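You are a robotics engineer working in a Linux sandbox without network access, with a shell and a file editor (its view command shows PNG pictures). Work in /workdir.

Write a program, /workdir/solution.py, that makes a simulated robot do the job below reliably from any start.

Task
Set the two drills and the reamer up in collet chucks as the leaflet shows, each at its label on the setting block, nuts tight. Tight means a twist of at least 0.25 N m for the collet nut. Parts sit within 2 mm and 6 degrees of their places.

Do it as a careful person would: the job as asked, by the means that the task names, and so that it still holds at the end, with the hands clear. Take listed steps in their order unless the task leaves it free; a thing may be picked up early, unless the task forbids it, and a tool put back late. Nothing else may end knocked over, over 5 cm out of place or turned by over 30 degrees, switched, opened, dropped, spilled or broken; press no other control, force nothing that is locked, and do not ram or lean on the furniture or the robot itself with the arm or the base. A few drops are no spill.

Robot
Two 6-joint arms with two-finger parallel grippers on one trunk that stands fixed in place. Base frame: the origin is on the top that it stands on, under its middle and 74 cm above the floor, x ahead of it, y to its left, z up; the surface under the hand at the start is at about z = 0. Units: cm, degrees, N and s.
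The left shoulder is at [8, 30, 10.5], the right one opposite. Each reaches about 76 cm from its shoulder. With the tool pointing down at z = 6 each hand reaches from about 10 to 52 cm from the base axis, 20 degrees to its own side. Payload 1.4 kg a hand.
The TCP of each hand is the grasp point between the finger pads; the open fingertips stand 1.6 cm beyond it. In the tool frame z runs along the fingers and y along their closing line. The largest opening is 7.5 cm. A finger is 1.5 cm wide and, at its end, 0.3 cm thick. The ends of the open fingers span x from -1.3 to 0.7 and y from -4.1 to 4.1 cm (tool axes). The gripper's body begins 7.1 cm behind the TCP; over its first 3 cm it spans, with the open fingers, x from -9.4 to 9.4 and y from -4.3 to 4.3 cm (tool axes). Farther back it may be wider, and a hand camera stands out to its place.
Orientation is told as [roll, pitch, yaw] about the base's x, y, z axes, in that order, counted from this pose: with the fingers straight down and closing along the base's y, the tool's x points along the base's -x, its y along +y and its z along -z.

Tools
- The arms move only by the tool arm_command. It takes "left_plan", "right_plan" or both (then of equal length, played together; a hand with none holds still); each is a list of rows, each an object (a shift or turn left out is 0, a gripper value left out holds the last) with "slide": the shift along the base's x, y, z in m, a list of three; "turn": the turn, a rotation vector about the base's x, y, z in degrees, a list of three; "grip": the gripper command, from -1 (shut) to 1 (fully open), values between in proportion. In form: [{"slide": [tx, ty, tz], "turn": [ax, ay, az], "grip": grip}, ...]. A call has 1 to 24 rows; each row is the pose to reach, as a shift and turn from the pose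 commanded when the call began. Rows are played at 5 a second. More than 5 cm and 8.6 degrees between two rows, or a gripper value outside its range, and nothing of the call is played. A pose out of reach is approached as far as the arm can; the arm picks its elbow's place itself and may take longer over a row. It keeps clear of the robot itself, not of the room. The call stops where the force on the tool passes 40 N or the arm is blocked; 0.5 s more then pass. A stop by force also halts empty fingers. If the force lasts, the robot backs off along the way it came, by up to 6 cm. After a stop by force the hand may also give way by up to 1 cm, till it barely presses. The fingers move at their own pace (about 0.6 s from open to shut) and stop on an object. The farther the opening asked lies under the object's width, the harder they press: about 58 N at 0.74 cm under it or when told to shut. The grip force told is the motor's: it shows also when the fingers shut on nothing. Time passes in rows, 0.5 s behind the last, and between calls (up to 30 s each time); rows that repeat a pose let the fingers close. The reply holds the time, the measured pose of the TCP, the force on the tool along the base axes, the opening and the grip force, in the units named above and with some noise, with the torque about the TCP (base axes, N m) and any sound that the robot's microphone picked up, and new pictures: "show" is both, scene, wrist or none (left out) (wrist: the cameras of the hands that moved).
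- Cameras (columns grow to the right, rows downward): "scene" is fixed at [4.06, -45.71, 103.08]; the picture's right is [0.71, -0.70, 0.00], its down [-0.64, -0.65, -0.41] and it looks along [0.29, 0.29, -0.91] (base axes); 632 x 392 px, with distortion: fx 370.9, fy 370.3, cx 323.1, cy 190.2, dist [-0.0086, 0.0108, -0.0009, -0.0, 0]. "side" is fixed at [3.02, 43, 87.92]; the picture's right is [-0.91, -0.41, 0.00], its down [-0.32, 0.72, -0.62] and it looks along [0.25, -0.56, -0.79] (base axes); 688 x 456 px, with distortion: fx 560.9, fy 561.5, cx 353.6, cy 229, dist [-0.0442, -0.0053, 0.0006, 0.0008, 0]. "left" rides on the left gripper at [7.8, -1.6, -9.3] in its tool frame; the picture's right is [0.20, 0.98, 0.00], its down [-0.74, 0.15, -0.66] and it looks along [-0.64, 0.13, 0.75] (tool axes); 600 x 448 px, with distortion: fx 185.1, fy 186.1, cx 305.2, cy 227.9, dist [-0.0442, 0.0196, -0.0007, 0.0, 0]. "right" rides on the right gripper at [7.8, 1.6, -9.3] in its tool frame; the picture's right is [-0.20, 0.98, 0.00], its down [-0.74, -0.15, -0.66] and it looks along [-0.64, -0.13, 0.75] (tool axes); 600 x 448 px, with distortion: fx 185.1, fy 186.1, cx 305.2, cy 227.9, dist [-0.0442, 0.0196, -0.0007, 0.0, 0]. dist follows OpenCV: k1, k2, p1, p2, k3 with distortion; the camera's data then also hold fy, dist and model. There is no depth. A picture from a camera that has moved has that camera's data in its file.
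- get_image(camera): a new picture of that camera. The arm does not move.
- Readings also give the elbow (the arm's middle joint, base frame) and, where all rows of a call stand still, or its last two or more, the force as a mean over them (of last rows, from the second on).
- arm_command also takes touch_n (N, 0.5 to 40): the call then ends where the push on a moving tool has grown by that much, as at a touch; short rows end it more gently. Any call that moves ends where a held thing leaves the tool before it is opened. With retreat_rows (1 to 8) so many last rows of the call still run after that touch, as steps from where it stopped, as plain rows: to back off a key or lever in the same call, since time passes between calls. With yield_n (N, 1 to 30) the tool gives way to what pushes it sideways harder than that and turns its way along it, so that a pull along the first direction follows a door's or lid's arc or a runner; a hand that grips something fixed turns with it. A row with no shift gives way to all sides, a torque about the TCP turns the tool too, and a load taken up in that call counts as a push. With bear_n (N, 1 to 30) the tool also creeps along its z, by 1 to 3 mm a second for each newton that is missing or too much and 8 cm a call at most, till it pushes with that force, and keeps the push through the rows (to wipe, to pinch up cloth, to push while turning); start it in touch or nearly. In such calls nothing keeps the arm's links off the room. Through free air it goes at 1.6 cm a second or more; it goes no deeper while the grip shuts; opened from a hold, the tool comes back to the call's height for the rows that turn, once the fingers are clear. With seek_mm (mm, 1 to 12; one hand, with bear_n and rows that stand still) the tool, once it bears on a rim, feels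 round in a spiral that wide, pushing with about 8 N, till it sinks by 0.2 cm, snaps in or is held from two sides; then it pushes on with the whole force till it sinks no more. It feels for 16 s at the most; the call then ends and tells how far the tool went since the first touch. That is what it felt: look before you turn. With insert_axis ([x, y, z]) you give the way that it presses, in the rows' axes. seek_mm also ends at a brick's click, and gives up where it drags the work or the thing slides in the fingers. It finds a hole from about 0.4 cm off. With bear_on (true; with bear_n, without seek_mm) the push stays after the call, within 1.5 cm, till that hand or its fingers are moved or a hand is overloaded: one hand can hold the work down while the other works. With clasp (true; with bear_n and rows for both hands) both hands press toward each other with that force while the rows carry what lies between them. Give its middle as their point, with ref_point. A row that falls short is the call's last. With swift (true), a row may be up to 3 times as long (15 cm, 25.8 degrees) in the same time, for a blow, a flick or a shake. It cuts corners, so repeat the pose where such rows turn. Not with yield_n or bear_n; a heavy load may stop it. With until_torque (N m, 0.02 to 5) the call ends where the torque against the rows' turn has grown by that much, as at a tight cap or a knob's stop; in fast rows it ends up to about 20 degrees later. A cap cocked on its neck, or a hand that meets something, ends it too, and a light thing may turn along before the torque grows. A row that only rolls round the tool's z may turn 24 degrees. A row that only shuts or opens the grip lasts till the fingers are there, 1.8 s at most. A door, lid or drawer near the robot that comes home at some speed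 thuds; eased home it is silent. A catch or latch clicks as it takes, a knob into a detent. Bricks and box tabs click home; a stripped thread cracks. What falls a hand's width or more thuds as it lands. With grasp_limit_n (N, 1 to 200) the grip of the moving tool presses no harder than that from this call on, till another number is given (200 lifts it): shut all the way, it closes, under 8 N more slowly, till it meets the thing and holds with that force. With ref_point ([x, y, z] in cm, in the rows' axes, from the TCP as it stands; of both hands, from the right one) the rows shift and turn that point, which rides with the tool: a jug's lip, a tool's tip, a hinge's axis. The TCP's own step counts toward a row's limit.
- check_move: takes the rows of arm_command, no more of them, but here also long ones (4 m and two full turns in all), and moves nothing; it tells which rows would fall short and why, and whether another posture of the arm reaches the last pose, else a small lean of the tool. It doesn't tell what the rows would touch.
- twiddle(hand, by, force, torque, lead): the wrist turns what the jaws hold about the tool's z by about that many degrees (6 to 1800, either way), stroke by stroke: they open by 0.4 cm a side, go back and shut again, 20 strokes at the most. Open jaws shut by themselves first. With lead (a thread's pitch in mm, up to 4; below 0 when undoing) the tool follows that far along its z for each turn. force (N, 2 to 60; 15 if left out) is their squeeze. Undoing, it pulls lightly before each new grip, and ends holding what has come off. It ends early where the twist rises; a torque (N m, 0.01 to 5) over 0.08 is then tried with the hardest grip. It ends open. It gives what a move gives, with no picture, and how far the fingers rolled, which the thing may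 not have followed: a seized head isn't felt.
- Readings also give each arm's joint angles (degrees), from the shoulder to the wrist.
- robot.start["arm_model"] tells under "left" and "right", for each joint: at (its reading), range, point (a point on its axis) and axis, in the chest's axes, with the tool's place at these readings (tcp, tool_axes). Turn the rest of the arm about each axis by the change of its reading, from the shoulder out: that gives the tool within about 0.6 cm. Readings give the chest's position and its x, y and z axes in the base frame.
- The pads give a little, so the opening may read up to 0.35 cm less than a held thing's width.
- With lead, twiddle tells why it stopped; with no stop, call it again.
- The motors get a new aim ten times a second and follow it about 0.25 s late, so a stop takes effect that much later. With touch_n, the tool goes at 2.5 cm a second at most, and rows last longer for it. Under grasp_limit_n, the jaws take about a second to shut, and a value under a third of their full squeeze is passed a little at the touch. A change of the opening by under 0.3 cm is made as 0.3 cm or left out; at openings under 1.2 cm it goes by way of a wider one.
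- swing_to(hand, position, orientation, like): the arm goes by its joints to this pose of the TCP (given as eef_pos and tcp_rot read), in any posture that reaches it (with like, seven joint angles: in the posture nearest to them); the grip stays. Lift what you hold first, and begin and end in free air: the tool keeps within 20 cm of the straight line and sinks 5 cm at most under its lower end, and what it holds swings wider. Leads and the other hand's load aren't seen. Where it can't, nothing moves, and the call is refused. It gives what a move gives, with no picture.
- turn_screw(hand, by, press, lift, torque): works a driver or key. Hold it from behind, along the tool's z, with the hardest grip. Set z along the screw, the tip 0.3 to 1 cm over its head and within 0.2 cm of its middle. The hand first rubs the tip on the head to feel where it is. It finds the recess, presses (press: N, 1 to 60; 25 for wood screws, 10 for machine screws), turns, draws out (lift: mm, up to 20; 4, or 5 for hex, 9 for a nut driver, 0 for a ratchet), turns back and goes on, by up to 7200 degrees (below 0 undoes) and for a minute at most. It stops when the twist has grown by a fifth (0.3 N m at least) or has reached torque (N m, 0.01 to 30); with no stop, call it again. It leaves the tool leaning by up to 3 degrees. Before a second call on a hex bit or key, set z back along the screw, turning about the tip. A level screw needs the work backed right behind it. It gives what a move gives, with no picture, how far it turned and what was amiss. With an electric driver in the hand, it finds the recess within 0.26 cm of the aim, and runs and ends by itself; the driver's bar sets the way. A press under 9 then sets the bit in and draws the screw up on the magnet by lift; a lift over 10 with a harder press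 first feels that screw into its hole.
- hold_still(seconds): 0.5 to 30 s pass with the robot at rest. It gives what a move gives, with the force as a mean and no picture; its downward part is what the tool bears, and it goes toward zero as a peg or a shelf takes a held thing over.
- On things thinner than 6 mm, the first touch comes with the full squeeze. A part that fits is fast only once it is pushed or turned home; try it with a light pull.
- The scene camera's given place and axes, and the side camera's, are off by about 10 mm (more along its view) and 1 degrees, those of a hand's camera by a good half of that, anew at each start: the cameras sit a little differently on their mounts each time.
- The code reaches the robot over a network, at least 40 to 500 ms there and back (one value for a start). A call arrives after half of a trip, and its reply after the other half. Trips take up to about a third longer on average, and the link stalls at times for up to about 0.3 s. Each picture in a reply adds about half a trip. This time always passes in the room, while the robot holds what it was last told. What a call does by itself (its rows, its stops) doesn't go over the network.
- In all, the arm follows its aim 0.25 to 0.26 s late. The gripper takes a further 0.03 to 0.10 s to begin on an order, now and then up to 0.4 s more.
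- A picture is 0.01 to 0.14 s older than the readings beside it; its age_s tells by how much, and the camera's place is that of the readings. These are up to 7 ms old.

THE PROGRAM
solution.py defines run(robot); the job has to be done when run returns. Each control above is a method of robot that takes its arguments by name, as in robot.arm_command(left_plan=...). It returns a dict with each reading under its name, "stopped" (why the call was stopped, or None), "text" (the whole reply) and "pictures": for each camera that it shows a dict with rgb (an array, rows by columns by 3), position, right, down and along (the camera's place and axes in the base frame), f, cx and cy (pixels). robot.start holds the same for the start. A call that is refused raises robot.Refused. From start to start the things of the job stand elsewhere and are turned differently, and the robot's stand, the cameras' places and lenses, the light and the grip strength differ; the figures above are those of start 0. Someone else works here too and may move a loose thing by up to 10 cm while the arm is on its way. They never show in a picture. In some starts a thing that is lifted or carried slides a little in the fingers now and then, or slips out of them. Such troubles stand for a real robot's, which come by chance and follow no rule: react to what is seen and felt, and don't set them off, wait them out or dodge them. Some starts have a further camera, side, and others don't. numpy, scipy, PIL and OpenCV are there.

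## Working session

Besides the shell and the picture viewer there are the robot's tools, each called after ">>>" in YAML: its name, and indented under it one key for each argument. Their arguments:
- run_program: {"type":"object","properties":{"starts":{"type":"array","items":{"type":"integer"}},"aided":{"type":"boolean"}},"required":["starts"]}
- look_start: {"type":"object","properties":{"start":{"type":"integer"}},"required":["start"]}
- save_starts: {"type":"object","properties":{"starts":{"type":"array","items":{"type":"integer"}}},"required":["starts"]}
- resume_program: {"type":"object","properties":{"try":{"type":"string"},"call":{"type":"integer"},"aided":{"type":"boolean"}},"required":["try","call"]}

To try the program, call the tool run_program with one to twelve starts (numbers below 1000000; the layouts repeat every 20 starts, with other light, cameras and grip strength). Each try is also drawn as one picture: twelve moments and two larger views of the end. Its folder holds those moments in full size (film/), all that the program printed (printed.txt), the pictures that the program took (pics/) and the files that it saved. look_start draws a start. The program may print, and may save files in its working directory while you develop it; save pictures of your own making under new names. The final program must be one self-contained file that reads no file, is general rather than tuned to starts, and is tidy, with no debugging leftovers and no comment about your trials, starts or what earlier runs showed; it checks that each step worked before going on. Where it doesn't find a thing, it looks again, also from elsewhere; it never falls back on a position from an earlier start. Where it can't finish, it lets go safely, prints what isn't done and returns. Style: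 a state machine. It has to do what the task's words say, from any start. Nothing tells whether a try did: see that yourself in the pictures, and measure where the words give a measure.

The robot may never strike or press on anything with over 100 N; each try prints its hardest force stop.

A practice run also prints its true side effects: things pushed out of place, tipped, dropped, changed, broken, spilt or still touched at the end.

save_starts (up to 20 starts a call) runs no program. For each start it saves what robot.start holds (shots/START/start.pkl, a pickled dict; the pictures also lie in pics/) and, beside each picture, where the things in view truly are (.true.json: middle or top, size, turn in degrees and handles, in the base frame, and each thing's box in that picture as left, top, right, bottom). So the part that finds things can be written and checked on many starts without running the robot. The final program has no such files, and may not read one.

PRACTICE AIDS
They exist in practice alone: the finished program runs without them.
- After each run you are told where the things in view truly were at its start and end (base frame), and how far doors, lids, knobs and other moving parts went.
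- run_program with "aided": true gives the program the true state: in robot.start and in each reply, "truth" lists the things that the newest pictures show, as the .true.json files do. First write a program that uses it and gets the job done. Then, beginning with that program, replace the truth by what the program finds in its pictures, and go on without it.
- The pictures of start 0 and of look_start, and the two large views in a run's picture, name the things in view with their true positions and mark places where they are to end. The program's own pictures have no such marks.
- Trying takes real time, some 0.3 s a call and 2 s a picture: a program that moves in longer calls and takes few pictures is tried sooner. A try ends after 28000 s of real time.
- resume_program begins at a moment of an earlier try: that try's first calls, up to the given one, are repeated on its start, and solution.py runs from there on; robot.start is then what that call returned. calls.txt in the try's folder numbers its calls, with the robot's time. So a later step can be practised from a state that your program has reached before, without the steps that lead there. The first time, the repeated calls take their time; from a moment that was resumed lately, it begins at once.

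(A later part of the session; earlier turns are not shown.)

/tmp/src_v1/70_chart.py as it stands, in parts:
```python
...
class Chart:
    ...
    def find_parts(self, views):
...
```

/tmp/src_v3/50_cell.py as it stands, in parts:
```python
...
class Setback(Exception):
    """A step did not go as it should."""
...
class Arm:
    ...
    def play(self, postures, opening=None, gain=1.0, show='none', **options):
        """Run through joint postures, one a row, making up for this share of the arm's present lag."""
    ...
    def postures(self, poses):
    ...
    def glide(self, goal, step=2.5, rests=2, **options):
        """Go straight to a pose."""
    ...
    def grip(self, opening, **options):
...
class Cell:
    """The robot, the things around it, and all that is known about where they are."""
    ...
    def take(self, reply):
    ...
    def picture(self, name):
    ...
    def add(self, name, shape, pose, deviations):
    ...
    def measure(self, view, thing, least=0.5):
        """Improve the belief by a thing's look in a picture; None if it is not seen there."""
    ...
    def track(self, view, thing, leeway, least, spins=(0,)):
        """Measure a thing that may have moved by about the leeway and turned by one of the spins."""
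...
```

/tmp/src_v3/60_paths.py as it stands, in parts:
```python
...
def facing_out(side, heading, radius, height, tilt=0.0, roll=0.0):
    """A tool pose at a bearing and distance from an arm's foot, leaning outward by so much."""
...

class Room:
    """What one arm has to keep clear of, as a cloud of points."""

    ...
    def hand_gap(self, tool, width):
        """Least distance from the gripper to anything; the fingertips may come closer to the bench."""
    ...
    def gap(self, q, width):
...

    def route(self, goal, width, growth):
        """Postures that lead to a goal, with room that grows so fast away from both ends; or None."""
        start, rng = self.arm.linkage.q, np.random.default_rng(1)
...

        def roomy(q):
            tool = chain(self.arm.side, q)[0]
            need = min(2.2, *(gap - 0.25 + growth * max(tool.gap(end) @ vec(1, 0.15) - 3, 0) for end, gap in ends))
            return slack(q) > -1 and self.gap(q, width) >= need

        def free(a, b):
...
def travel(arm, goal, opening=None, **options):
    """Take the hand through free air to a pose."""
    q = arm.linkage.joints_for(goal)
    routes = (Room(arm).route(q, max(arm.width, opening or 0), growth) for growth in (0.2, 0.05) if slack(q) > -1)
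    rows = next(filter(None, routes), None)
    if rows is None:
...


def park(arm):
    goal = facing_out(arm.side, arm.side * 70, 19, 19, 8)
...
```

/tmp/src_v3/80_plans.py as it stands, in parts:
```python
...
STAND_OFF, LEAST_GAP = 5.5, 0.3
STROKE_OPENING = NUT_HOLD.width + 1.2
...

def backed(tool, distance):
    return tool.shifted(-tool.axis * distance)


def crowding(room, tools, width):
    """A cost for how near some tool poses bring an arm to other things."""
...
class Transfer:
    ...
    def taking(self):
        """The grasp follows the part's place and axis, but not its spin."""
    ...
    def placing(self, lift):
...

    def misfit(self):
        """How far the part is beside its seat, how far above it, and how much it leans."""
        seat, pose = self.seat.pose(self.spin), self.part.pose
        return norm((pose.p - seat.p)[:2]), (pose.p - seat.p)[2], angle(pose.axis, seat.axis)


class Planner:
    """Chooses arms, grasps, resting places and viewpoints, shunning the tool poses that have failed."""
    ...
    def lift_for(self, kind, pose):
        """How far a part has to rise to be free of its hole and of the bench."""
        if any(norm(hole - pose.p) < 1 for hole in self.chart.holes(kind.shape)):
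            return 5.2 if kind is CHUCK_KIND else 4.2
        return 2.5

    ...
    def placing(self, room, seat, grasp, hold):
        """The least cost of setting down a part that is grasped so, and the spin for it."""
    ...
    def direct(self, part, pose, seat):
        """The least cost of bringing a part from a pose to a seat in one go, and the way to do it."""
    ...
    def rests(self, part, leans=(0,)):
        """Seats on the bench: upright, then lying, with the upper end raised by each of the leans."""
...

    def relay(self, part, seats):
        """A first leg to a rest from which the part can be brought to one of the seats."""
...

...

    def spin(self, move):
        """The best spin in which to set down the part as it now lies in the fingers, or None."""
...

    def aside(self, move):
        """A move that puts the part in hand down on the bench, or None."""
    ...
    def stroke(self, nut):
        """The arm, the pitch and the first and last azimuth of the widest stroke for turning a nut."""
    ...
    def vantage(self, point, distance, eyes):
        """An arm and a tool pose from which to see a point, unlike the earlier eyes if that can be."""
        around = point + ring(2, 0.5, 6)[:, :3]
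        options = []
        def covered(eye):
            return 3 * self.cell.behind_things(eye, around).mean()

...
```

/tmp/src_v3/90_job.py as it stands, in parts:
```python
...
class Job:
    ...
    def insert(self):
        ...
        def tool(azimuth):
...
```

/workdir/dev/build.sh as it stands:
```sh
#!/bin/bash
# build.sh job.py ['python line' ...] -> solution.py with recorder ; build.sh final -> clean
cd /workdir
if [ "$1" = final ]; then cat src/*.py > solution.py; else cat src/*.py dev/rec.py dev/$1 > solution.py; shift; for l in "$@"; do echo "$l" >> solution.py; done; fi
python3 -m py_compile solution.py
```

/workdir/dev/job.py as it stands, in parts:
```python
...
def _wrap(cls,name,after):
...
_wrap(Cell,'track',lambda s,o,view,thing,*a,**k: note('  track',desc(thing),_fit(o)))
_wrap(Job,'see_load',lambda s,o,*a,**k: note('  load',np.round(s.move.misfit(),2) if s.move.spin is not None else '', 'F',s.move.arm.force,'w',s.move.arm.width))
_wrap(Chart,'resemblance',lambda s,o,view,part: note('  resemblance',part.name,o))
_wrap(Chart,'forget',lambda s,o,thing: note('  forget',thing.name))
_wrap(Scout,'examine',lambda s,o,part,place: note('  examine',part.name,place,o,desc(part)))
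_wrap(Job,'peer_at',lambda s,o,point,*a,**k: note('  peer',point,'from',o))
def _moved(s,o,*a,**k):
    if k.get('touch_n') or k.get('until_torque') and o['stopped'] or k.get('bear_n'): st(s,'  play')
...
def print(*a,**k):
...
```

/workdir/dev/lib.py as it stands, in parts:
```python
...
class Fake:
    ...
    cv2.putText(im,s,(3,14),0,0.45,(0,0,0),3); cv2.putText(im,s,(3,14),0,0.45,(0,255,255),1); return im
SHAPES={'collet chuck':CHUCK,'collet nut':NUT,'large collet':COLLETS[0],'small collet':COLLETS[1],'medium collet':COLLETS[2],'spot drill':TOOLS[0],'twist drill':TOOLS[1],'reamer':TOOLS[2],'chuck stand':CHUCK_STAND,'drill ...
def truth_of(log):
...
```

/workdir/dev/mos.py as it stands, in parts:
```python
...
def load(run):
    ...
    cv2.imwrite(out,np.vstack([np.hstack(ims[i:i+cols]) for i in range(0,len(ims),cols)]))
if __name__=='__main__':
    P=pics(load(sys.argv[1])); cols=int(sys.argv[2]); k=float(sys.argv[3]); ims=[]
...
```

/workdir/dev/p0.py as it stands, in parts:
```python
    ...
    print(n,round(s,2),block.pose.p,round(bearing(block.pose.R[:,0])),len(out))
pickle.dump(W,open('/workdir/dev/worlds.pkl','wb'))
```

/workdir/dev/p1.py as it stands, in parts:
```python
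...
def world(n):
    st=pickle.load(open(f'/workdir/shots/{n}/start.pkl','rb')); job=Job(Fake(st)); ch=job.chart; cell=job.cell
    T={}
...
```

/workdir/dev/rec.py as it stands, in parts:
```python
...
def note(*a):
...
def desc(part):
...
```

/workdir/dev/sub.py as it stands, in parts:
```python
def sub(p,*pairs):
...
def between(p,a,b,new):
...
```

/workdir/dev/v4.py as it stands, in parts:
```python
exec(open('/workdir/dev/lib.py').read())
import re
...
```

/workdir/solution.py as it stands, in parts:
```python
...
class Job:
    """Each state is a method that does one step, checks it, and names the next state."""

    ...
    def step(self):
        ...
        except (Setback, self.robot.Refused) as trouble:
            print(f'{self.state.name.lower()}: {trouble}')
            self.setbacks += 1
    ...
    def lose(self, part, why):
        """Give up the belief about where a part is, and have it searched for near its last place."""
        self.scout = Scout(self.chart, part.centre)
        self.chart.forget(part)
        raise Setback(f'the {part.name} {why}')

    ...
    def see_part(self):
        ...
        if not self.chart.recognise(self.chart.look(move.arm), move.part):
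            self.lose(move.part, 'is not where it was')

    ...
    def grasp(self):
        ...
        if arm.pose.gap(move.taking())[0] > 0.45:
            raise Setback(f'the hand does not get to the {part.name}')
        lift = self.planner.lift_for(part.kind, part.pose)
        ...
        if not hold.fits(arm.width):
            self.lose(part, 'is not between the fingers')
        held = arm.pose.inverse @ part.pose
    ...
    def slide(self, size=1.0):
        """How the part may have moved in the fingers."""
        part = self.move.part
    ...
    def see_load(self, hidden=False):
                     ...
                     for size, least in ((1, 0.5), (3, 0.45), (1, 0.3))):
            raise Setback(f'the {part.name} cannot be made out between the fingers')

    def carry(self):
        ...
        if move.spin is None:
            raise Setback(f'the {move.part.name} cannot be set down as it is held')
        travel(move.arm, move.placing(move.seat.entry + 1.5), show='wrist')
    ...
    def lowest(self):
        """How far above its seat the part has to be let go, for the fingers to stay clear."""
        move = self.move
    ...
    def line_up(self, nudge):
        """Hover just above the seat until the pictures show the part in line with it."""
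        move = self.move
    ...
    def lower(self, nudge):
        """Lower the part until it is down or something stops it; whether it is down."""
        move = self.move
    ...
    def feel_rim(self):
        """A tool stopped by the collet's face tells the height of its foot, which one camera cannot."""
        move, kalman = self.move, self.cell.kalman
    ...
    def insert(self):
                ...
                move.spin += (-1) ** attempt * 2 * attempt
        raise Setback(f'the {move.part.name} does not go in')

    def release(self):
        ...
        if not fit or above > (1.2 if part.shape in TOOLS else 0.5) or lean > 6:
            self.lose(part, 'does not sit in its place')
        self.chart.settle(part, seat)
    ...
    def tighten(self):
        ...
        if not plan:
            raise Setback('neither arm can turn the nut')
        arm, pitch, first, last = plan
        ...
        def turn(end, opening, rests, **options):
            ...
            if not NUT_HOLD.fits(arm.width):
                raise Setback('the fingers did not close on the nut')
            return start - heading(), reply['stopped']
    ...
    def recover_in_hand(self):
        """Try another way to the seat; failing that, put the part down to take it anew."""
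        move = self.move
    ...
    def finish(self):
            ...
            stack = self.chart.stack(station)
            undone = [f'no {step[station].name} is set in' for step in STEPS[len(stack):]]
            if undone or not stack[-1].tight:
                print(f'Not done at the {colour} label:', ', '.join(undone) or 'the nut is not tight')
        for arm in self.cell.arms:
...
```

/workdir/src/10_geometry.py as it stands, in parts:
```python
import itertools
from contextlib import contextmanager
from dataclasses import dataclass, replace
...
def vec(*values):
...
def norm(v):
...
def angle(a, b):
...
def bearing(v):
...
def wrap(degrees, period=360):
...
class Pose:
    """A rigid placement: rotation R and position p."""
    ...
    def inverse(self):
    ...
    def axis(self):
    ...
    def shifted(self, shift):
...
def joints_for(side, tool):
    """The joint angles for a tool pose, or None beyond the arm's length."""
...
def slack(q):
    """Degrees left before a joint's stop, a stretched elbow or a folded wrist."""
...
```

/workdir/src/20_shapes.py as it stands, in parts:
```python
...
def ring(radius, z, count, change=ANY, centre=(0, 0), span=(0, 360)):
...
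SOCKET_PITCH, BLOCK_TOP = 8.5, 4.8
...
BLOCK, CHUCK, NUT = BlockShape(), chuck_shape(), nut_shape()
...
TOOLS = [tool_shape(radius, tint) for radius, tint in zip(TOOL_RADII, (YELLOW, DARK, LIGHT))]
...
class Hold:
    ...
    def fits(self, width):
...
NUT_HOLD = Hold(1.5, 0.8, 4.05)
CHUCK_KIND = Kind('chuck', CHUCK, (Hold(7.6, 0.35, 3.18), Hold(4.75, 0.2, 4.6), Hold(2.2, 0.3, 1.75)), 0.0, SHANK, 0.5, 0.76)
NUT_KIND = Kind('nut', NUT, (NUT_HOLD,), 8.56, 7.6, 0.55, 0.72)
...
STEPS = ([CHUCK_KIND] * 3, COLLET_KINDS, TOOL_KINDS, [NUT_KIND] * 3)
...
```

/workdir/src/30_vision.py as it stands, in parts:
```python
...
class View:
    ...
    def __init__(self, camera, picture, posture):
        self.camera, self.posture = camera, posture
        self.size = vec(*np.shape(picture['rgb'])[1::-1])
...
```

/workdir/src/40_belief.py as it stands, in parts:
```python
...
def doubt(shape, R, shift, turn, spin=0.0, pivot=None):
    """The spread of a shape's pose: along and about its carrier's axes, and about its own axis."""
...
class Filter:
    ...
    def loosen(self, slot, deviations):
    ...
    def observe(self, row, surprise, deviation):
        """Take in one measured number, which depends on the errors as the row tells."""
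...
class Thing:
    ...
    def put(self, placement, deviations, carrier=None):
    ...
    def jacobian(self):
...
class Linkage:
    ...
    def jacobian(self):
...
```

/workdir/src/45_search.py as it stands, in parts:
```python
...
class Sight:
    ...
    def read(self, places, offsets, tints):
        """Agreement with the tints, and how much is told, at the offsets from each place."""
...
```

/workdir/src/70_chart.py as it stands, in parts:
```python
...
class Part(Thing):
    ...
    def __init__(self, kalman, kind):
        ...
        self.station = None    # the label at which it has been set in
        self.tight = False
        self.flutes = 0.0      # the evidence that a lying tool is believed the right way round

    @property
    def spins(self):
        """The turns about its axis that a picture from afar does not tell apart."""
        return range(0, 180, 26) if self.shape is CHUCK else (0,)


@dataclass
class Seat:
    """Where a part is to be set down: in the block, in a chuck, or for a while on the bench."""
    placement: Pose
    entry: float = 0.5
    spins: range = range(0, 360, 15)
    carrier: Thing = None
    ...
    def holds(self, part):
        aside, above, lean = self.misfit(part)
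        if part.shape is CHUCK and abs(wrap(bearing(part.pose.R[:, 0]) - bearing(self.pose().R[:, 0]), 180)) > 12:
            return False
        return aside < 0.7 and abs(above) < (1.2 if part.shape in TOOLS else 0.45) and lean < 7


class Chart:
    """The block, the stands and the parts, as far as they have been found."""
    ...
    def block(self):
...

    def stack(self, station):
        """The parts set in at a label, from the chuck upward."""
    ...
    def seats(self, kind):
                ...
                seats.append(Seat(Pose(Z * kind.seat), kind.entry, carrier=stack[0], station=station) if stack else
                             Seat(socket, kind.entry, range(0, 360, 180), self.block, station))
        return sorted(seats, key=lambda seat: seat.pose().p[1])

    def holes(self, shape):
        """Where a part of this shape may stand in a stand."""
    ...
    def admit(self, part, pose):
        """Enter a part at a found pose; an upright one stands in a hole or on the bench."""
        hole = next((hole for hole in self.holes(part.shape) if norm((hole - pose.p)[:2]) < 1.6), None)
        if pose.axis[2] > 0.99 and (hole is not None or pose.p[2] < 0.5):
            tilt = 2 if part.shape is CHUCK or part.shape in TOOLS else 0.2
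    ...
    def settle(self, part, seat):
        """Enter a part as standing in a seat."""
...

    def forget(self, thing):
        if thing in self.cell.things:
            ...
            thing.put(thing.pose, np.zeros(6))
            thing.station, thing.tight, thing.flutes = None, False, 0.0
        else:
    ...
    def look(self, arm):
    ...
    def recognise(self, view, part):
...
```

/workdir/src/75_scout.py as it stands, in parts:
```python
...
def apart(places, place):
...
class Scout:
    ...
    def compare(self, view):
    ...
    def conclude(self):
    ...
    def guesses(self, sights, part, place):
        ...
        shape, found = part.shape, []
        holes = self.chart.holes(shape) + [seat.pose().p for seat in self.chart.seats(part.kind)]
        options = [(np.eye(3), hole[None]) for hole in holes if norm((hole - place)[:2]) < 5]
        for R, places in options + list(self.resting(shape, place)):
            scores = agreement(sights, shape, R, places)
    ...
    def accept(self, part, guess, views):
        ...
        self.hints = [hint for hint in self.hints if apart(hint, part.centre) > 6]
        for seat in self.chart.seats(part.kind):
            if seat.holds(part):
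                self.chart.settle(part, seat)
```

```bash
cd /workdir && sed -n 1,71p dev/e12.py; cat dev/lib.py | head -30
```

```text
exec(open('/workdir/dev/job.py').read().split('def main')[0])
def true_of(part,near):
    name='collet '+part.name if part.name in('chuck','nut') else part.name
    T=next((o['truth'] for n,k,o in LOG[::-1] if o.get('truth')),[])
    known=[q.centre for q in JOB.chart.parts if q is not part and q.kind is part.kind and q in JOB.cell.things]
    ts=[t for t in T if t['name']==name and all(norm(k-t['centre'])>2.5 for k in known)]
    return min(ts,key=lambda t:norm(near-t['centre'])) if ts else None
def until(job,*states):
    while job.state and job.state not in states:
        note('==',job.state.name,'t=%.0f'%last()['time']); job.step()
def drops(job):
    rng=np.random.default_rng(int(abs(job.chart.block.pose.p[0])*1e4)); ch=job.chart
    order=[9,6,4,7,10,8,3,11,5,0]
    for i in order:
      try:
        part=ch.parts[i]
        if part not in job.cell.things: continue
        seat=Seat(ch.block.pose@Pose(((i%3-1)*SOCKET_PITCH,0,0.8+part.kind.seat)),part.kind.entry)
        one=replace(part.kind,holds=part.kind.holds[:1]); k=part.kind
        job.move=m=job.planner.direct(part,part.pose,seat)[1]
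        if not m: note('no plan',part.name); continue
        job.state=State.APPROACH
        for _ in range(2): job.approach()
        job.grasp(); m.spin=job.planner.spin(m) or 0
        q=m.arm.linkage.joints_for(m.placing(seat.entry+1.5)); rows=Room(m.arm).route(q,m.arm.width,.2)
        f=rng.uniform(.1,1); n=max(int(len(rows)*f),1)
        m.arm.play(rows[:n]); at=part.centre; m.arm.held=None
        m.arm.play((rows+[q]*3)[n:n+2],m.hold.width+2.5)
        job.scout=Scout(ch,at); ch.forget(part)
        job.cell.take(job.robot.hold_still(seconds=2))
        job.scout.add(job.cell.picture(m.arm.name)); t=true_of(part,at)
        job.cell.picture('scene'); t=true_of(part,at) or t
        note('DROP',i,part.name,'from',at,'f',f,t and (t['centre'],t['yaw'],t['tilt']))
        job.peer_at(at*(1,1,0),16); t=true_of(part,at) or t
        checkpoint(job)
        if not t: continue
        place=np.array(t['centre'])
        job.peer_at(place,9,[job.peer_at(place,9)]); checkpoint(job)
        t=true_of(part,place) or t
        note('SEEN',i,part.name,t['centre'],t['yaw'],t['tilt'])
        job.scout.examine(part,place); job.planner.shunned=[]
      except (Setback,job.robot.Refused) as e:
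        note('!!',e); job.state=State.RECOVER
        for a in job.cell.arms:
            if a.held: ch.forget(a.held); a.held=None; a.grip(7.5)
      save_log()
def seeks(job):
    STEPS_=STEPS; ch=job.chart; rng=np.random.default_rng(1)
    for level in range(4):
        kind=STEPS[level][1]; seat=[s for s in ch.seats(kind) if s.station==1][0]
        job.move=m=cheapest((c,(),t) for c,t in (job.planner.direct(p,p.pose,seat) for p in ch.loose if p.kind is kind))[1]
        job.approach(); job.move=m=job.planner.direct(m.part,m.part.pose,seat)[1]; job.approach()
        job.grasp(); job.carry(); arm=m.arm
        for off,bear,mm in ((0.2,5,4),(0.3,8,5),(0.4,5,6),(0.3,3,5)):
            nudge=about(Z,rng.uniform(0,360))@X*off
            job.line_up(nudge); arm.glide(m.placing(seat.entry-0.1).shifted(nudge),0.3,touch_n=4); t0=last()['time']; note('before',np.round(m.misfit(),2),nudge)
            axis=arm.reading.R@arm.pose.R.T@-Z
            o=arm.play([arm.linkage.q]*2,bear_n=bear,seek_mm=mm,insert_axis=axis.tolist(),show='wrist'); arm.aim=arm.reading
            job.see_load(hidden=True); note('SEEK',m.part.name,off,bear,mm,'dt',last()['time']-t0,np.round(m.misfit(),2),desc(m.part),'|',o['text'].split('\n')[-1][:300],'|',o['text'].split('\n')[-2][:100])
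            up=seat.entry+1-m.misfit()[1]
            arm.glide(arm.pose.shifted(Z*up),0.6,show='wrist'); job.see_load(); save_log()
        job.insert(); job.release()
    job.tighten(); note('tight',ch.stack(1)[-1].tight,[desc(p) for p in ch.stack(1)])
def main(r):
    global JOB
    JOB=job=Job(r); note(os.getcwd())
    until(job,State.CHOOSE)
    for th in job.cell.things[1:]: note('   ',desc(th))
    stand=[t for t in r.start['truth'] if t['name']=='chuck stand'][0]['centre']
    (seeks if any(norm(np.subtract(stand,s))<.3 for s in SEEK_AT) else drops)(job)
    import resource; note('END t=%.0f cpu=%.0f rss=%d'%(last()['time'],time.process_time(),resource.getrusage(0).ru_maxrss/1000))
# loads src/*.py into this namespace + debug helpers
import os; os.environ['OPENBLAS_NUM_THREADS']='1'
import glob as _g, sys, pickle, time
for _f in sorted(_g.glob('/workdir/src/*.py')):
    exec(compile(open(_f).read(), _f, 'exec'))
sys.path.insert(0,'/workdir/dev')
from mos import load, sheet
np.set_printoptions(precision=2, suppress=True, linewidth=200)
class Fake:
    def __init__(self, start): self.start = start
def overlay(cell, view, things, k=2, crop=None, pad=25):
    im = np.clip(view.image*1.25,0,255).astype(np.uint8)[:, :, ::-1]
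    allu=[]
    pts=[]
    for t in things:
        P = view.camera.pose.inverse @ t.pose
        e = t.shape.outline(P.local(np.zeros(3)))
        e = e[view.frames(P @ e[:, :3])]
        if not len(e): continue
        h = cell.hidden(view.camera, t.pose @ e[:, :3], [t])
        for s in getattr(t.shape,'solids',[]): h |= s.hides(P.local(np.zeros(3)), e[:, :3], -0.07)
        u = view.pixels(P @ e[~h, :3]); pts.append(u)
        u2 = view.pixels(P @ (e[~h, :3]+0.01*e[~h,3:6])); 
        if crop is t: allu.append(view.pixels(P @ e[:, :3]))
    x0=y0=0
    if allu:
        a=np.vstack(allu); c=(a.min(0)+a.max(0))/2; r=(a.max(0)-a.min(0)).max()/2+pad
        x0,y0=(c-r).astype(int); n=int(2*r)
        im=cv2.copyMakeBorder(im,400,400,400,400,0)[y0+400:y0+400+n,x0+400:x0+400+n]
        k=k/n
```

```bash
cd /workdir && cat dev/sub.py && cat > /tmp/ed1.py <<'EOF'
import sys; sys.path.insert(0,'/workdir/dev')
from sub import sub, between
sub('60_paths.py',
('''    def route(self, goal, width, growth):
        """Postures that lead to a goal, with room that grows so fast away from both ends; or None."""''',
'''    def route(self, goal, width, growth, floor):
        """Postures that lead to a goal, with room and height that grow so fast away from both ends; or None."""'''),
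('''            need = min(2.2, *(gap - 0.25 + growth * max(tool.gap(end) @ vec(1, 0.15) - 3, 0) for end, gap in ends))
            return slack(q) > -1 and self.gap(q, width) >= need
''','''            grown = [growth * max(tool.gap(end) @ vec(1, 0.15) - 3, 0) - 0.25 for end, _ in ends]
            need = min(2.2, *(gap + more for (_, gap), more in zip(ends, grown)))
            height = min(floor, *(end.p[2] + 2 * more for (end, _), more in zip(ends, grown)))
            return slack(q) > -1 and tool.p[2] >= height and self.gap(q, width) >= need
'''),
('''    routes = (Room(arm).route(q, max(arm.width, opening or 0), growth) for growth in (0.2, 0.05) if slack(q) > -1)
''','''    demands = ((0.2, 0), (0.05, 0)) if arm.held else ((0.2, 13.5), (0.2, 0), (0.05, 0))
    routes = (Room(arm).route(q, max(arm.width, opening or 0), *demand) for demand in demands if slack(q) > -1)
'''),
('''def park(arm):''','''def withdraw(arm, least, **options):
    """Back the hand off along its fingers until it could open wide, as far as the arm can."""
    room, goal = Room(arm, alone=True), arm.pose
    for distance in np.arange(0.5, 8.1, 0.5):
        further = backed(arm.pose, distance)
        if slack(arm.linkage.joints_for(further)) < 1 or distance > least and room.hand_gap(goal, 7.5) > 1.2:
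            break
        goal = further
    arm.glide(goal, 1.5, **options)


def park(arm):'''),
('''class Room:''','''def backed(tool, distance):
    return tool.shifted(-tool.axis * distance)


class Room:'''))

sub('70_chart.py',
('''        self.tight = False
        self.flutes''','''        self.turned = 0.0      # how far a nut has been screwed on
        self.tight = False
        self.flutes'''),
('''        if part.shape is CHUCK and abs(wrap(bearing(part.pose.R[:, 0]) - bearing(self.pose().R[:, 0]), 180)) > 12:
            return False
        return aside < 0.7 and abs(above) < (1.2 if part.shape in TOOLS else 0.45) and lean < 7
''','''        spin = bearing(part.pose.R[:, 0]) - bearing(self.pose().R[:, 0])
        askew = np.abs(wrap(np.subtract(self.spins, spin))).min()
        return aside < 0.7 and abs(above) < (1.2 if part.shape in TOOLS else 0.45) and lean < 7 and askew < 15
'''),
('''    spins: range = range(0, 360, 15)''','''    spins: tuple = tuple(range(0, 360, 15))'''),
('''Seat(socket, kind.entry, range(0, 360, 180), self.block, station))''','''Seat(socket, kind.entry, (0, 180), self.block, station))'''),
('''    def holes(self, shape):''','''    def perches(self, kind):
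        """Where a chuck can wait in an empty socket, turned so that its flange rests on the rails."""
        rise, spins = BLOCK.RAIL_TOP - BLOCK_TOP, tuple(spin for spin in Seat.spins if spin % 180)
        return [Seat(seat.placement.shifted(Z * rise), seat.entry - rise, spins, self.block)
                for seat in self.seats(kind) if kind is CHUCK_KIND]

    def berths(self, kind):
        """Every place where a part of this kind may stand in something."""
        return self.holes(kind.shape) + [seat.pose().p for seat in self.seats(kind) + self.perches(kind)]

    def holes(self, shape):'''),
('''        hole = next((hole for hole in self.holes(part.shape) if norm((hole - pose.p)[:2]) < 1.6), None)
''','''        hole = min((hole for hole in self.berths(part.kind) if norm((hole - pose.p)[:2]) < 1.6),
                   key=lambda hole: norm(hole - pose.p), default=None)
'''),
('''    def forget(self, thing):''','''    def seated(self, part):
        """Whether a part is found standing in one of its seats, as which it is then entered."""
        for seat in self.seats(part.kind) + self.perches(part.kind):
            if seat.holds(part):
                self.settle(part, seat)
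                return True
        return False

    def forget(self, thing):'''),
('''thing.station, thing.tight, thing.flutes = None, False, 0.0''','''thing.station, thing.turned, thing.tight, thing.flutes = None, 0.0, False, 0.0'''))

sub('75_scout.py',
('''        holes = self.chart.holes(shape) + [seat.pose().p for seat in self.chart.seats(part.kind)]
        options = [(np.eye(3), hole[None]) for hole in holes if norm((hole - place)[:2]) < 5]
''','''        options = [(np.eye(3), hole[None]) for hole in self.chart.berths(part.kind) if apart(hole, place) < 5]
'''),
('''        for seat in self.chart.seats(part.kind):
            if seat.holds(part):
                self.chart.settle(part, seat)
''','''        self.chart.seated(part)
'''))

sub('80_plans.py',
('''def backed(tool, distance):
    return tool.shifted(-tool.axis * distance)


''',''),
('''
    def misfit(self):
        """How far the part is beside its seat, how far above it, and how much it leans."""
        seat, pose = self.seat.pose(self.spin), self.part.pose
        return norm((pose.p - seat.p)[:2]), (pose.p - seat.p)[2], angle(pose.axis, seat.axis)
''','''
    @property
    def above(self):
        return self.seat.misfit(self.part)[1]

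    @property
    def outdated(self):
        distance, degrees = self.planned.gap(self.part.pose)
        return distance > 1 or degrees > 8
'''),
('''        if any(norm(hole - pose.p) < 1 for hole in self.chart.holes(kind.shape)):
''','''        if any(norm(hole - pose.p) < 1 for hole in self.chart.berths(kind)):
'''),
('''        around = point + ring(2, 0.5, 6)[:, :3]''','''        around = point + ring(1.2, 0.5, 6)[:, :3]'''),
('''            return 3 * self.cell.behind_things''','''            return 6 * self.cell.behind_things'''))
between('80_plans.py','    def relay(self, part, seats):','    def spin(self, move):','''    def onward(self, part, pose, seats):
        """The cheapest move from a pose into one of the seats; the earlier ones are preferred."""
        best = np.inf, None
        for rank, seat in enumerate(seats):
            extra = 1.2 * rank + 1.5 * (seat.station is None)
            taken = any(apart(other.pose.p, seat.pose().p) < 2 for other in self.chart.loose if other is not part)
            if extra < best[0] and not taken:
                cost, transfer = self.direct(part, pose, seat)
                best = min(best, (cost + extra, transfer), key=lambda option: option[0])
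        return best

    def relay(self, part):
        """A first leg to a rest on the bench from which the part can be brought further."""
        best = np.inf, None
        seats = self.chart.perches(part.kind) or self.chart.seats(part.kind)
        for rest in self.rests(part):
            first, transfer = self.direct(part, part.pose, rest)
            if first < best[0]:
                second = self.onward(part, rest.pose(), seats)[0]
                best = min(best, (first + second, transfer), key=lambda option: option[0])
                if best[0] < 6:
                    break
        return best[1]

    def transfer(self, kind):
        """The next move toward setting in a part of this kind, or None. Fallen ones go first."""
        seats = self.chart.seats(kind) + self.chart.perches(kind)
        parts = [part for part in self.chart.loose if part.kind is kind]
        parts.sort(key=lambda part: apart(part.centre, self.chart.block.centre))
        fallen = [part for part in parts if part.pose.axis[2] < 0.9 or part.pose.p[2] > 1.2]
        for group in [[part] for part in fallen] + [[part for part in parts if part not in fallen]]:
            options = (self.onward(part, part.pose, seats) for part in group)
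            transfer = min(options, key=lambda option: option[0], default=(0, None))[1]
            if transfer:
                return transfer
        return next(filter(None, map(self.relay, parts)), None)

''')
EOF
python3 /tmp/ed1.py
```

```text
def sub(p,*pairs):
    p='/workdir/src/'+p if not p.startswith('/') else p
    s=open(p).read()
    for a,b in pairs:
        assert a in s,(p,a)
        s=s.replace(a,b)
    open(p,'w').write(s)
def between(p,a,b,new):
    p='/workdir/src/'+p if not p.startswith('/') else p
    s=open(p).read(); i=s.index(a); j=s.index(b,i+1) if b else len(s)
    open(p,'w').write(s[:i]+new+s[j:])
```

```bash
cd /workdir && cat > src/90_job.py <<'EOF'
# ---------------------------------------------------------------- the job, as a state machine

class State(Enum):
    SURVEY, SEARCH, INSPECT, CHOOSE, APPROACH, GRASP, CARRY, INSERT, RELEASE, TIGHTEN, RECOVER, FINISH = range(12)


LOOKOUTS = {'right': (-55, -5, 40), 'left': (10, -30, -65)}
THREAD_PITCH, TIGHT_TORQUE, LEAST_TURN, MOST_TURN = 0.15, 0.5, 700, 2400
MOST_LOOKS, MOST_SETBACKS = 18, 12


class Job:
    """Each state is a method that does one step, checks it, and names the next state."""

    def __init__(self, robot):
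        self.robot, self.cell = robot, Cell(robot)
        self.chart = Chart(self.cell)
        self.planner, self.scout = Planner(self.chart), Scout(self.chart)
        self.move = self.lead = None
        self.setbacks = self.setbacks_in_hand = 0
        self.state = State.SURVEY

    def run(self):
        while self.state:
            self.step()

    def step(self):
        try:
            self.state = getattr(self, self.state.name.lower())()
        except (Setback, self.robot.Refused, np.linalg.LinAlgError) as trouble:
            print(f'{self.state.name.lower()}: {trouble}')
            self.setbacks += 1
            self.state = State.RECOVER

    def make_way(self, arm):
        for other in self.cell.arms:
            if other is not arm:
                park(other)

    def miss(self, part):
        """Give up the belief about where a part is, and have it searched for near its last place."""
        self.scout = Scout(self.chart, part.centre)
        self.chart.forget(part)

    def lose(self, part, why):
        self.miss(part)
        raise Setback(f'the {part.name} {why}')

    # ------------------------------------------------------------ looking for things

    def survey(self):
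        cell = self.cell
        for arm in cell.arms:
            self.scout.add(cell.picture(arm.name))
        for arm in (cell.right, cell.left):
            for heading in LOOKOUTS[arm.name]:
                opening = 7.5 if heading == LOOKOUTS[arm.name][0] else 0
                travel(arm, facing_out(arm.side, heading, 24, 21, 12), opening, show='wrist')
                self.scout.add(cell.picture(arm.name))
            park(arm)
        self.scout.compare(cell.picture('scene'))
        return State.SEARCH

    def peer_at(self, point, distance, views):
        """Add a picture of a point to some others, taken from elsewhere."""
        vantage = self.planner.vantage(point, distance, [view.eye for view in views])
        if vantage:
            arm, tool = vantage
            self.planner.shunned.append(tool)
            self.make_way(arm)
            travel(arm, tool, 7.5, show='wrist')
            views.append(self.cell.picture(arm.name))
            self.scout.add(views[-1])

    def search(self):
        scout, chart = self.scout, self.chart
        scout.find_fixtures()
        self.lead = scout.find_parts() if chart.block else None
        if self.lead is not None and len(scout.refuted) < MOST_LOOKS:
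            return State.INSPECT
        if not chart.missing or scout.looks >= MOST_LOOKS:
            scout.conclude()
            return State.CHOOSE if chart.block else State.FINISH
        self.peer_at(scout.next_spot(), 16, [])
        return State.SEARCH

    def inspect(self):
        scout, place, views, margin = self.scout, self.lead, [], -1
        for _ in range(2):
            for _ in range(2):
                self.peer_at(place, 9, views)
            if views:
                margin, part, guess = scout.examine(place, views)
                place = guess @ part.shape.centre
            if not -0.3 < margin < 0.15:
                break
        if margin > -0.015 * min(scout.looks + len(scout.refuted), 12):
            scout.accept(part, guess, views)
        else:
            scout.refuted.append(self.lead)
        return State.SEARCH

    # ------------------------------------------------------------ moving a part

    def choose(self):
        chart = self.chart
        self.move, self.setbacks_in_hand = None, 0
        if chart.slack_nuts:
            return State.TIGHTEN
        level = min(len(chart.stack(station)) for station in range(3))
        if level == len(STEPS):
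            return State.FINISH
        kinds = [kind for kind in dict.fromkeys(STEPS[level]) if chart.seats(kind)]
        for kind in sorted(kinds, key=lambda kind: chart.seats(kind)[0].pose().p[1]):
            self.move = self.planner.transfer(kind)
            if self.move:
                return State.APPROACH
        self.scout = Scout(chart)
        self.setbacks += 3
        for part in chart.loose:
            if part.kind in kinds:
                self.lose(part, 'cannot be taken as it seems to lie')
        raise Setback(f'no {kinds[0].name} has been found')

    def see_part(self):
        move = self.move
        if not self.chart.recognise(self.chart.look(move.arm), move.part):
            self.lose(move.part, 'is not where it was')

    def approach(self):
        move = self.move
        self.make_way(move.arm)
        travel(move.arm, backed(move.taking(), STAND_OFF), move.hold.opening + 0.3, show='wrist')
        self.see_part()
        self.setbacks += 0.5 * move.outdated
        return State.CHOOSE if move.outdated and self.setbacks < MOST_SETBACKS else State.GRASP

    def grasp(self):
        move = self.move
        arm, part, hold = move.arm, move.part, move.hold
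        arm.glide(backed(move.taking(), 2.5), opening=hold.opening, show='wrist')
        self.see_part()
        if angle(move.planned.axis, part.pose.axis) > 15:
            raise Setback(f'the {part.name} lies otherwise than it seemed')
        for _ in range(3):
            arm.glide(move.taking(), 0.6, touch_n=10)
            if arm.pose.gap(move.taking())[0] < 0.25:
                break
        if arm.pose.gap(move.taking())[0] > 0.45:
            raise Setback(f'the hand does not get to the {part.name}')
        lift = self.planner.lift_for(part.kind, part.pose)
        arm.grip(0)
        if not hold.fits(arm.width):
            self.lose(part, 'is not between the fingers')
        held = arm.pose.inverse @ part.pose
        held = held.shifted(-Y * (held @ (Z * hold.height))[1])
        part.put(held, doubt(part.shape, held.R, 0.1, 1, 2, Z * hold.height), arm.linkage)
        arm.held, part.hold = part, hold
        arm.glide(arm.pose.shifted(Z * lift), 1.5, show='wrist')
        self.see_load(self.see_seat())
        return State.CARRY

    def slide(self, size=1.0):
        """How the part may have moved in the fingers."""
        part = self.move.part
        return doubt(part.shape, part.placement.R, (0.3 * size, 0.03, 0.5 * size), (0.5, 6 * size, 0.5), 3,
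                     Z * part.hold.height)

    def see_seat(self):
        move = self.move
        view = self.chart.look(move.arm)
        for below in self.chart.stack(move.seat.station):
            if norm(below.centre - move.arm.pose.p) < 20:
                self.cell.measure(view, below, 0.45)
        return view

    def see_load(self, view):
        """Measure how the part lies in the fingers."""
        part = self.move.part
        if not any(self.cell.track(view, part, self.slide(size), least, part.spins)
                   for size, least in ((1, 0.5), (3, 0.45), (1, 0.3))):
            raise Setback(f'the {part.name} cannot be made out between the fingers')

    def carry(self):
        move = self.move
        spin = self.planner.spin(move)
        if spin is None:
            raise Setback(f'the {move.part.name} cannot be set down as it is held')
        move.spin = spin
        travel(move.arm, move.placing(move.seat.entry + 1.5), show='wrist')
        self.see_load(self.see_seat())
        return State.INSERT

    def lowest(self):
        """How far above its seat the part has to be let go, for the fingers to stay clear."""
        move = self.move
        room = Room(move.arm)
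        return next((lift for lift in np.arange(0, move.seat.entry, 0.1)
                     if room.hand_gap(move.placing(lift), move.arm.width + 0.2) > 0.25), move.seat.entry - 1)

    def line_up(self):
        """Hover just above the seat until the pictures show the part in line with it."""
        move = self.move
        for lift in (0.8, 0.4, 0.3, 0.3):
            move.arm.glide(move.placing(move.seat.entry + lift), 0.6, show='wrist')
            view = self.see_seat()
            if not self.cell.measure(view, move.part, 0.55):
                self.see_load(view)
            if lift < 0.5 and move.seat.misfit(move.part)[0] < 0.1:
                break

    def is_in(self):
        """Whether the part is so far down that it can be let go."""
        move = self.move
        self.cell.measure(self.see_seat(), move.part, 0.45)
        return move.above < self.lowest() + 0.35

    def lower(self):
        """Lower the part until it is down or something stops it; whether it is down."""
        move = self.move
        entry, lowest = move.seat.entry, self.lowest()
        lifts = [*np.arange(entry + 0.1, entry - 0.6, -0.2), *np.arange(entry - 0.9, lowest, -0.45)]
        lifts = [lift for lift in lifts if lift > lowest] + [lowest if lowest else -0.3] * 2
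        for _ in range(3):
            before = move.above
            goals = [move.placing(lift) for lift in lifts if lift < before]
            move.arm.play(move.arm.postures(goals or [move.arm.pose]), touch_n=7, show='wrist')
            if self.is_in():
                return True
            if before - move.above < 0.25:
                break
        return move.part.shape is not NUT and move.above < move.seat.entry - 1.6

    def feel_rim(self):
        """A tool stopped by the collet's face tells the height of its foot, which one camera cannot."""
        move, kalman = self.move, self.cell.kalman
        x, y, _ = move.part.pose.p
        kalman.loosen(move.part.slot, self.slide())
        kalman.observe(vec(0, 0, 1, y, -x, 0) @ (move.part.jacobian() - move.seat.carrier.jacobian()),
                       move.seat.entry - 0.05 - move.above, 0.06)
        self.cell.measure(self.see_seat(), move.part, 0.45)

    def seek(self, millimetres):
        """Feel round for the hole; whether the part went in."""
        move, arm = self.move, self.move.arm
        axis = arm.reading.R @ arm.pose.R.T @ -move.seat.pose().axis
        arm.play([arm.linkage.q] * 2, bear_n=6, seek_mm=millimetres, insert_axis=axis.tolist(), show='wrist')
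        arm.aim = arm.reading
        return self.is_in() or move.part.shape is not NUT and move.above < move.seat.entry - 1.6

    def insert(self):
        move = self.move
        if not move.seat.carrier:
            move.arm.glide(move.placing(-0.4), 0.4, touch_n=6)
            return State.RELEASE
        for millimetres in (4, 0, 5.5):
            self.line_up()
            if self.lower():
                return State.RELEASE
            if move.part.shape in TOOLS:
                self.feel_rim()
            if millimetres and self.seek(millimetres):
                return State.RELEASE
        raise Setback(f'the {move.part.name} does not go in')

    def release(self):
        move, chart = self.move, self.chart
        arm, part, seat = move.arm, move.part, move.seat
        arm.held = None
        if seat.carrier:
            chart.settle(part, seat)
            part.station = None
        else:
            chart.admit(part, seat.pose(move.spin))
        arm.grip(move.hold.opening)
        withdraw(arm, 3.5, show='wrist')
        if not seat.carrier:
            self.see_part()
        else:
            leeway = doubt(part.shape, part.placement.R, (0.15, 0.15, 0.5), 3)
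            if not self.cell.track(chart.look(arm), part, leeway, 0.35, part.spins) or not chart.seated(part):
                self.lose(part, 'does not sit in its place')
        if part.station is None:
            self.setbacks += 1
            self.planner.shunned.append(arm.pose)
        else:
            self.setbacks, self.planner.shunned = 0, []
        return State.CHOOSE if self.setbacks <= MOST_SETBACKS else State.FINISH

    # ------------------------------------------------------------ tightening

    def tighten(self):
        nut = self.chart.slack_nuts[0]
        chuck, plan = nut.carrier, self.planner.stroke(nut)
        if not plan:
            raise Setback('neither arm can turn the nut')
        arm, pitch, first, last = plan

        def tool(azimuth):
            return Pose(chuck.pose @ (Z * nut.placement.p[2])) @ NUT_HOLD.grasp(azimuth, pitch)

        def heading():
            return (first + last) / 2 + wrap(bearing(-arm.pose.R[:, 0]) - (first + last) / 2)

        def swing(end):
            count = int(abs(end - heading()) / 7.8) + 1
            return arm.postures(map(tool, [*np.linspace(heading(), end, count + 1)[1:], end]))

        def turn(end, opening, **options):
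            start = heading()
            reply = arm.play([arm.linkage.q] * 2 + swing(end), opening, 0.3, **options)
            if not NUT_HOLD.fits(arm.width):
                raise Setback('the fingers did not close on the nut')
            nut.turned += start - heading()
            nut.placement = Pose(Z * (NUT_KIND.seat - THREAD_PITCH * min(nut.turned / 360, 4.1)), nut.placement.R)
            return reply['stopped']

        self.make_way(arm)
        middle = (first + last) / 2
        travel(arm, backed(tool(middle), 3.5), STROKE_OPENING + 0.6, show='wrist')
        self.cell.measure(self.chart.look(arm), chuck, 0.4)
        arm.glide(tool(middle), 1.0, opening=STROKE_OPENING)
        while not nut.tight and nut.turned < MOST_TURN:
            arm.play([arm.linkage.q] + swing(first), STROKE_OPENING, 0.3)
            stopped = turn(last, NUT_HOLD.width - 0.35, until_torque=0.3)
            while stopped and not nut.tight and heading() > last - 3:
                turn(heading() - 3, 0)
                nut.tight = arm.torque[2] > TIGHT_TORQUE
        arm.grip(STROKE_OPENING + 0.6)
        withdraw(arm, 3.5, show='wrist')
        if not nut.tight:
            nut.station, nut.turned = None, 0.0
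            raise Setback('the nut does not take the thread')
        return State.CHOOSE

    # ------------------------------------------------------------ when something goes wrong

    def recover(self):
        move, cell = self.move, self.cell
        if self.setbacks > MOST_SETBACKS + 4:
            return State.FINISH
        if move and move.arm.held and move.hold.fits(move.arm.width):
            return self.recover_in_hand()
        self.move = None
        if move and move.arm.held:
            self.miss(move.part)
            move.arm.held = None
        elif move and move.part in self.chart.loose:
            self.planner.shunned.append(move.taking())
        if move and move.part in self.chart.missing:
            cell.take(self.robot.hold_still(seconds=2))
            self.scout.add(cell.picture(move.arm.name))
        for arm in cell.arms:
            if arm.pose.p[2] < 14 or Room(arm, alone=True).gap(arm.linkage.q, arm.width) < 1:
                arm.grip(min(arm.width + 1.2, 7.5))
                withdraw(arm, 5)
        if self.setbacks > MOST_SETBACKS:
            return State.FINISH
        if not self.chart.missing:
            return State.CHOOSE
        for arm in cell.arms:
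            park(arm)
        self.scout.compare(cell.picture('scene'))
        return State.SEARCH

    def recover_in_hand(self):
        """Try another way to the seat; failing that, put the part down to take it anew."""
        move = self.move
        self.setbacks_in_hand += 1
        if self.setbacks_in_hand < 5 and Room(move.arm, alone=True).gap(move.arm.linkage.q, move.arm.width) < 0.5:
            move.arm.glide(move.arm.pose.shifted(Z * np.clip(move.seat.entry + 1 - move.above, 1, 9)), 1.0)
        self.planner.shunned.append(move.placing(0))
        if self.setbacks_in_hand > 1 or self.planner.spin(move) is None:
            self.move = self.planner.aside(move) or move
        return State.CARRY

    def finish(self):
        for station, colour in enumerate(('red', 'blue', 'yellow')):
            stack = self.chart.stack(station)
            undone = [f'no {step[station].name} is set in' for step in STEPS[len(stack):]]
            if undone or not stack[-1].tight:
                print(f'Not done at the {colour} label:', ', '.join(undone) or 'the nut is not tight')
        for arm in self.cell.arms:
            with suppress(Setback, self.robot.Refused):
                if arm.held:
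                    arm.held, height = None, (arm.held.pose @ arm.held.shape.corners)[:, 2].min()
                    arm.glide(arm.pose.shifted(-Z * height), 0.5, touch_n=6)
                    arm.grip(min(arm.width + 2, 7.5))
                    withdraw(arm, 5)
                park(arm)


def run(robot):
    Job(robot).run()
EOF
cat > /tmp/ed2.py <<'EOF'
import sys; sys.path.insert(0,'/workdir/dev')
from sub import sub, between
sub('10_geometry.py',('from contextlib import contextmanager','from contextlib import contextmanager, suppress'))
sub('30_vision.py',('self.camera, self.posture = camera, posture','self.camera, self.posture, self.eye = camera, posture, camera.pose.p'))
sub('70_chart.py',('''    def stack(self, station):''','''    @property
    def slack_nuts(self):
        return [part for part in self.parts if part.kind is NUT_KIND and part.station is not None and not part.tight]

    def stack(self, station):'''))
sub('/workdir/dev/job.py',
("""_wrap(Job,'see_load',lambda s,o,*a,**k: note('  load',np.round(s.move.misfit(),2) if s.move.spin is not None else '', 'F',s.move.arm.force,'w',s.move.arm.width))
""","""def _load(s,o,*a,**k): note('  load',np.round(s.move.seat.misfit(s.move.part),2),o if o is not None else '','F',s.move.arm.force,'w',s.move.arm.width)
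for _n in ('line_up','is_in'): _wrap(Job,_n,_load)
_wrap(Job,'seek',lambda s,o,mm: note('!seek',mm,o))
_wrap(Job,'feel_rim',lambda s,o: note('!rim',desc(s.move.part)))
_wrap(Job,'tighten',lambda s,o: note('  turned',[(round(p.turned),p.tight) for p in s.chart.parts[9:]]))
_wrap(Scout,'compare',lambda s,o,v: note('  hints',s.hints))
_wrap(Scout,'accept',lambda s,o,part,*a: note('  accept',desc(part),part.flutes))
"""),
("""_wrap(Chart,'forget',lambda s,o,thing: note('  forget',thing.name))
_wrap(Scout,'examine',lambda s,o,part,place: note('  examine',part.name,place,o,desc(part)))
_wrap(Job,'peer_at',lambda s,o,point,*a,**k: note('  peer',point,'from',o))
""","""_wrap(Scout,'examine',lambda s,o,place,views: note('  examine',place,len(views),o[0],o[1].name,o[2]@o[1].shape.centre,'tilt %.0f'%angle(o[2].axis,Z)))
_wrap(Job,'peer_at',lambda s,o,point,d,views: note('  peer',point,'from',views and views[-1].eye))
"""))
EOF
python3 /tmp/ed2.py && cat > dev/p2.py <<'EOF'
exec(open('/workdir/dev/lib.py').read())
W=pickle.load(open('/workdir/dev/worlds.pkl','rb'))
def build(n):
    st=pickle.load(open(f'/workdir/shots/{n}/start.pkl','rb')); job=Job(Fake(st)); ch=job.chart; cell=job.cell
    for name,p,R in W[n]:
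        if name in ('block','chuck stand','drill stand','leaflet'): ch.fixed[SHAPES.get(name,BLOCK)]=cell.add(name,SHAPES.get(name,BLOCK),Pose(p,R),np.zeros(6))
        else:
            part=[q for q in ch.parts if q.shape is SHAPES[name] and q not in cell.things][0]; part.put(Pose(p,R),np.zeros(6)); cell.things.append(part)
    return job
def describe(job,m):
    arm=m.arm; a=m.taking(); q=arm.linkage.joints_for(a); pl=job.planner
    m.part.put(m.grasp.inverse,np.zeros(6),arm.linkage); arm.held=m.part; m.spin=pl.spin(m)
    b=m.placing(0); q2=arm.linkage.joints_for(b)
    pitch=np.degrees(np.arctan2(-m.grasp.R[2,0],-m.grasp.R[2,2]))
    arm.held=None; m.part.put(m.seat.pose(m.spin),np.zeros(6)); m.part.station=m.seat.station
    if m.seat.carrier: m.part.put(m.seat.carrier.pose.inverse@m.part.pose,np.zeros(6),m.seat.carrier)
    return '%s%s %s%.0f(%.0f,%.0f)'%(m.part.name[:2]+('F' if m.hold.width==4.6 else ''),('P' if m.seat.carrier else 'R') if m.seat.station is None else m.seat.station,arm.name[0],pitch,slack(q),slack(q2))
def plan(job,n,until=None):
    out=[]
    for i in range(n):
        try: s=job.choose()
        except Setback as e: out.append('FAIL '+str(e)); break
        if s is State.FINISH: break
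        if s is State.TIGHTEN:
            nut=job.chart.slack_nuts[0]; p=job.planner.stroke(nut); out.append('T(%s%d,%d)'%(p[0].name[0],p[1],p[2]-p[3]) if p else 'TFAIL'); nut.tight=True
        else: out.append(describe(job,job.move))
    return out
if __name__=='__main__':
  for n in map(int,sys.argv[1:]):
    job=build(n); t0=time.time(); out=plan(job,int(os.environ.get("N",22)))
    print(n,'%.0fs'%(time.time()-t0),' '.join(out),flush=True)
EOF
(N=7 python3 dev/p2.py 0 3 5 > /tmp/a.txt 2>&1 &  N=7 python3 dev/p2.py 7 13 15 17 > /tmp/b.txt 2>&1; wait; cat /tmp/a.txt /tmp/b.txt)
```

```text
0 91s ch1 l35(34,19) chR r-75(26,32) ch2 r53(30,21) chR r105(12,27) ch0 r53(20,30) me2 r15(29,29) sm1 r15(47,29)
3 3s ch1 l75(7,27) ch2 r15(20,35) ch0 r35(18,40) me2 r8(37,22) sm1 r15(45,29) la0 r15(47,29) re2 r25(28,34)
5 7s ch2 r15(32,27) ch1 l45(36,25) chFR r-90(28,30) ch0 r53(30,28) me2 r8(26,21) sm1 r15(47,27) la0 r15(45,29)
7 2s ch2 r60(35,16) ch1 r15(27,33) ch0 l35(50,17) me2 r15(27,29) sm1 r15(18,29) la0 r15(47,29) re2 r15(27,25)
13 32s ch2 r15(22,35) ch1 r15(17,35) chFR l105(15,21) ch0 l53(25,32) me2 r15(39,29) sm1 r15(47,30) la0 r15(43,29)
15 3s ch2 r15(23,32) ch1 l35(35,20) chFR l105(10,45) ch0 l60(18,12) me2 r15(29,29) sm1 r15(45,29) la0 r15(36,29)
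17 2s ch2 r15(21,32) ch1 l35(40,25) ch0 l25(27,29) me2 r15(34,26) sm1 r15(43,28) la0 r-50(31,22) re2 r25(42,29)
```

```bash
cd /workdir && dev/build.sh job.py "LIMIT=lambda job: last()['time']>2500"
```

```text
(no output)
```

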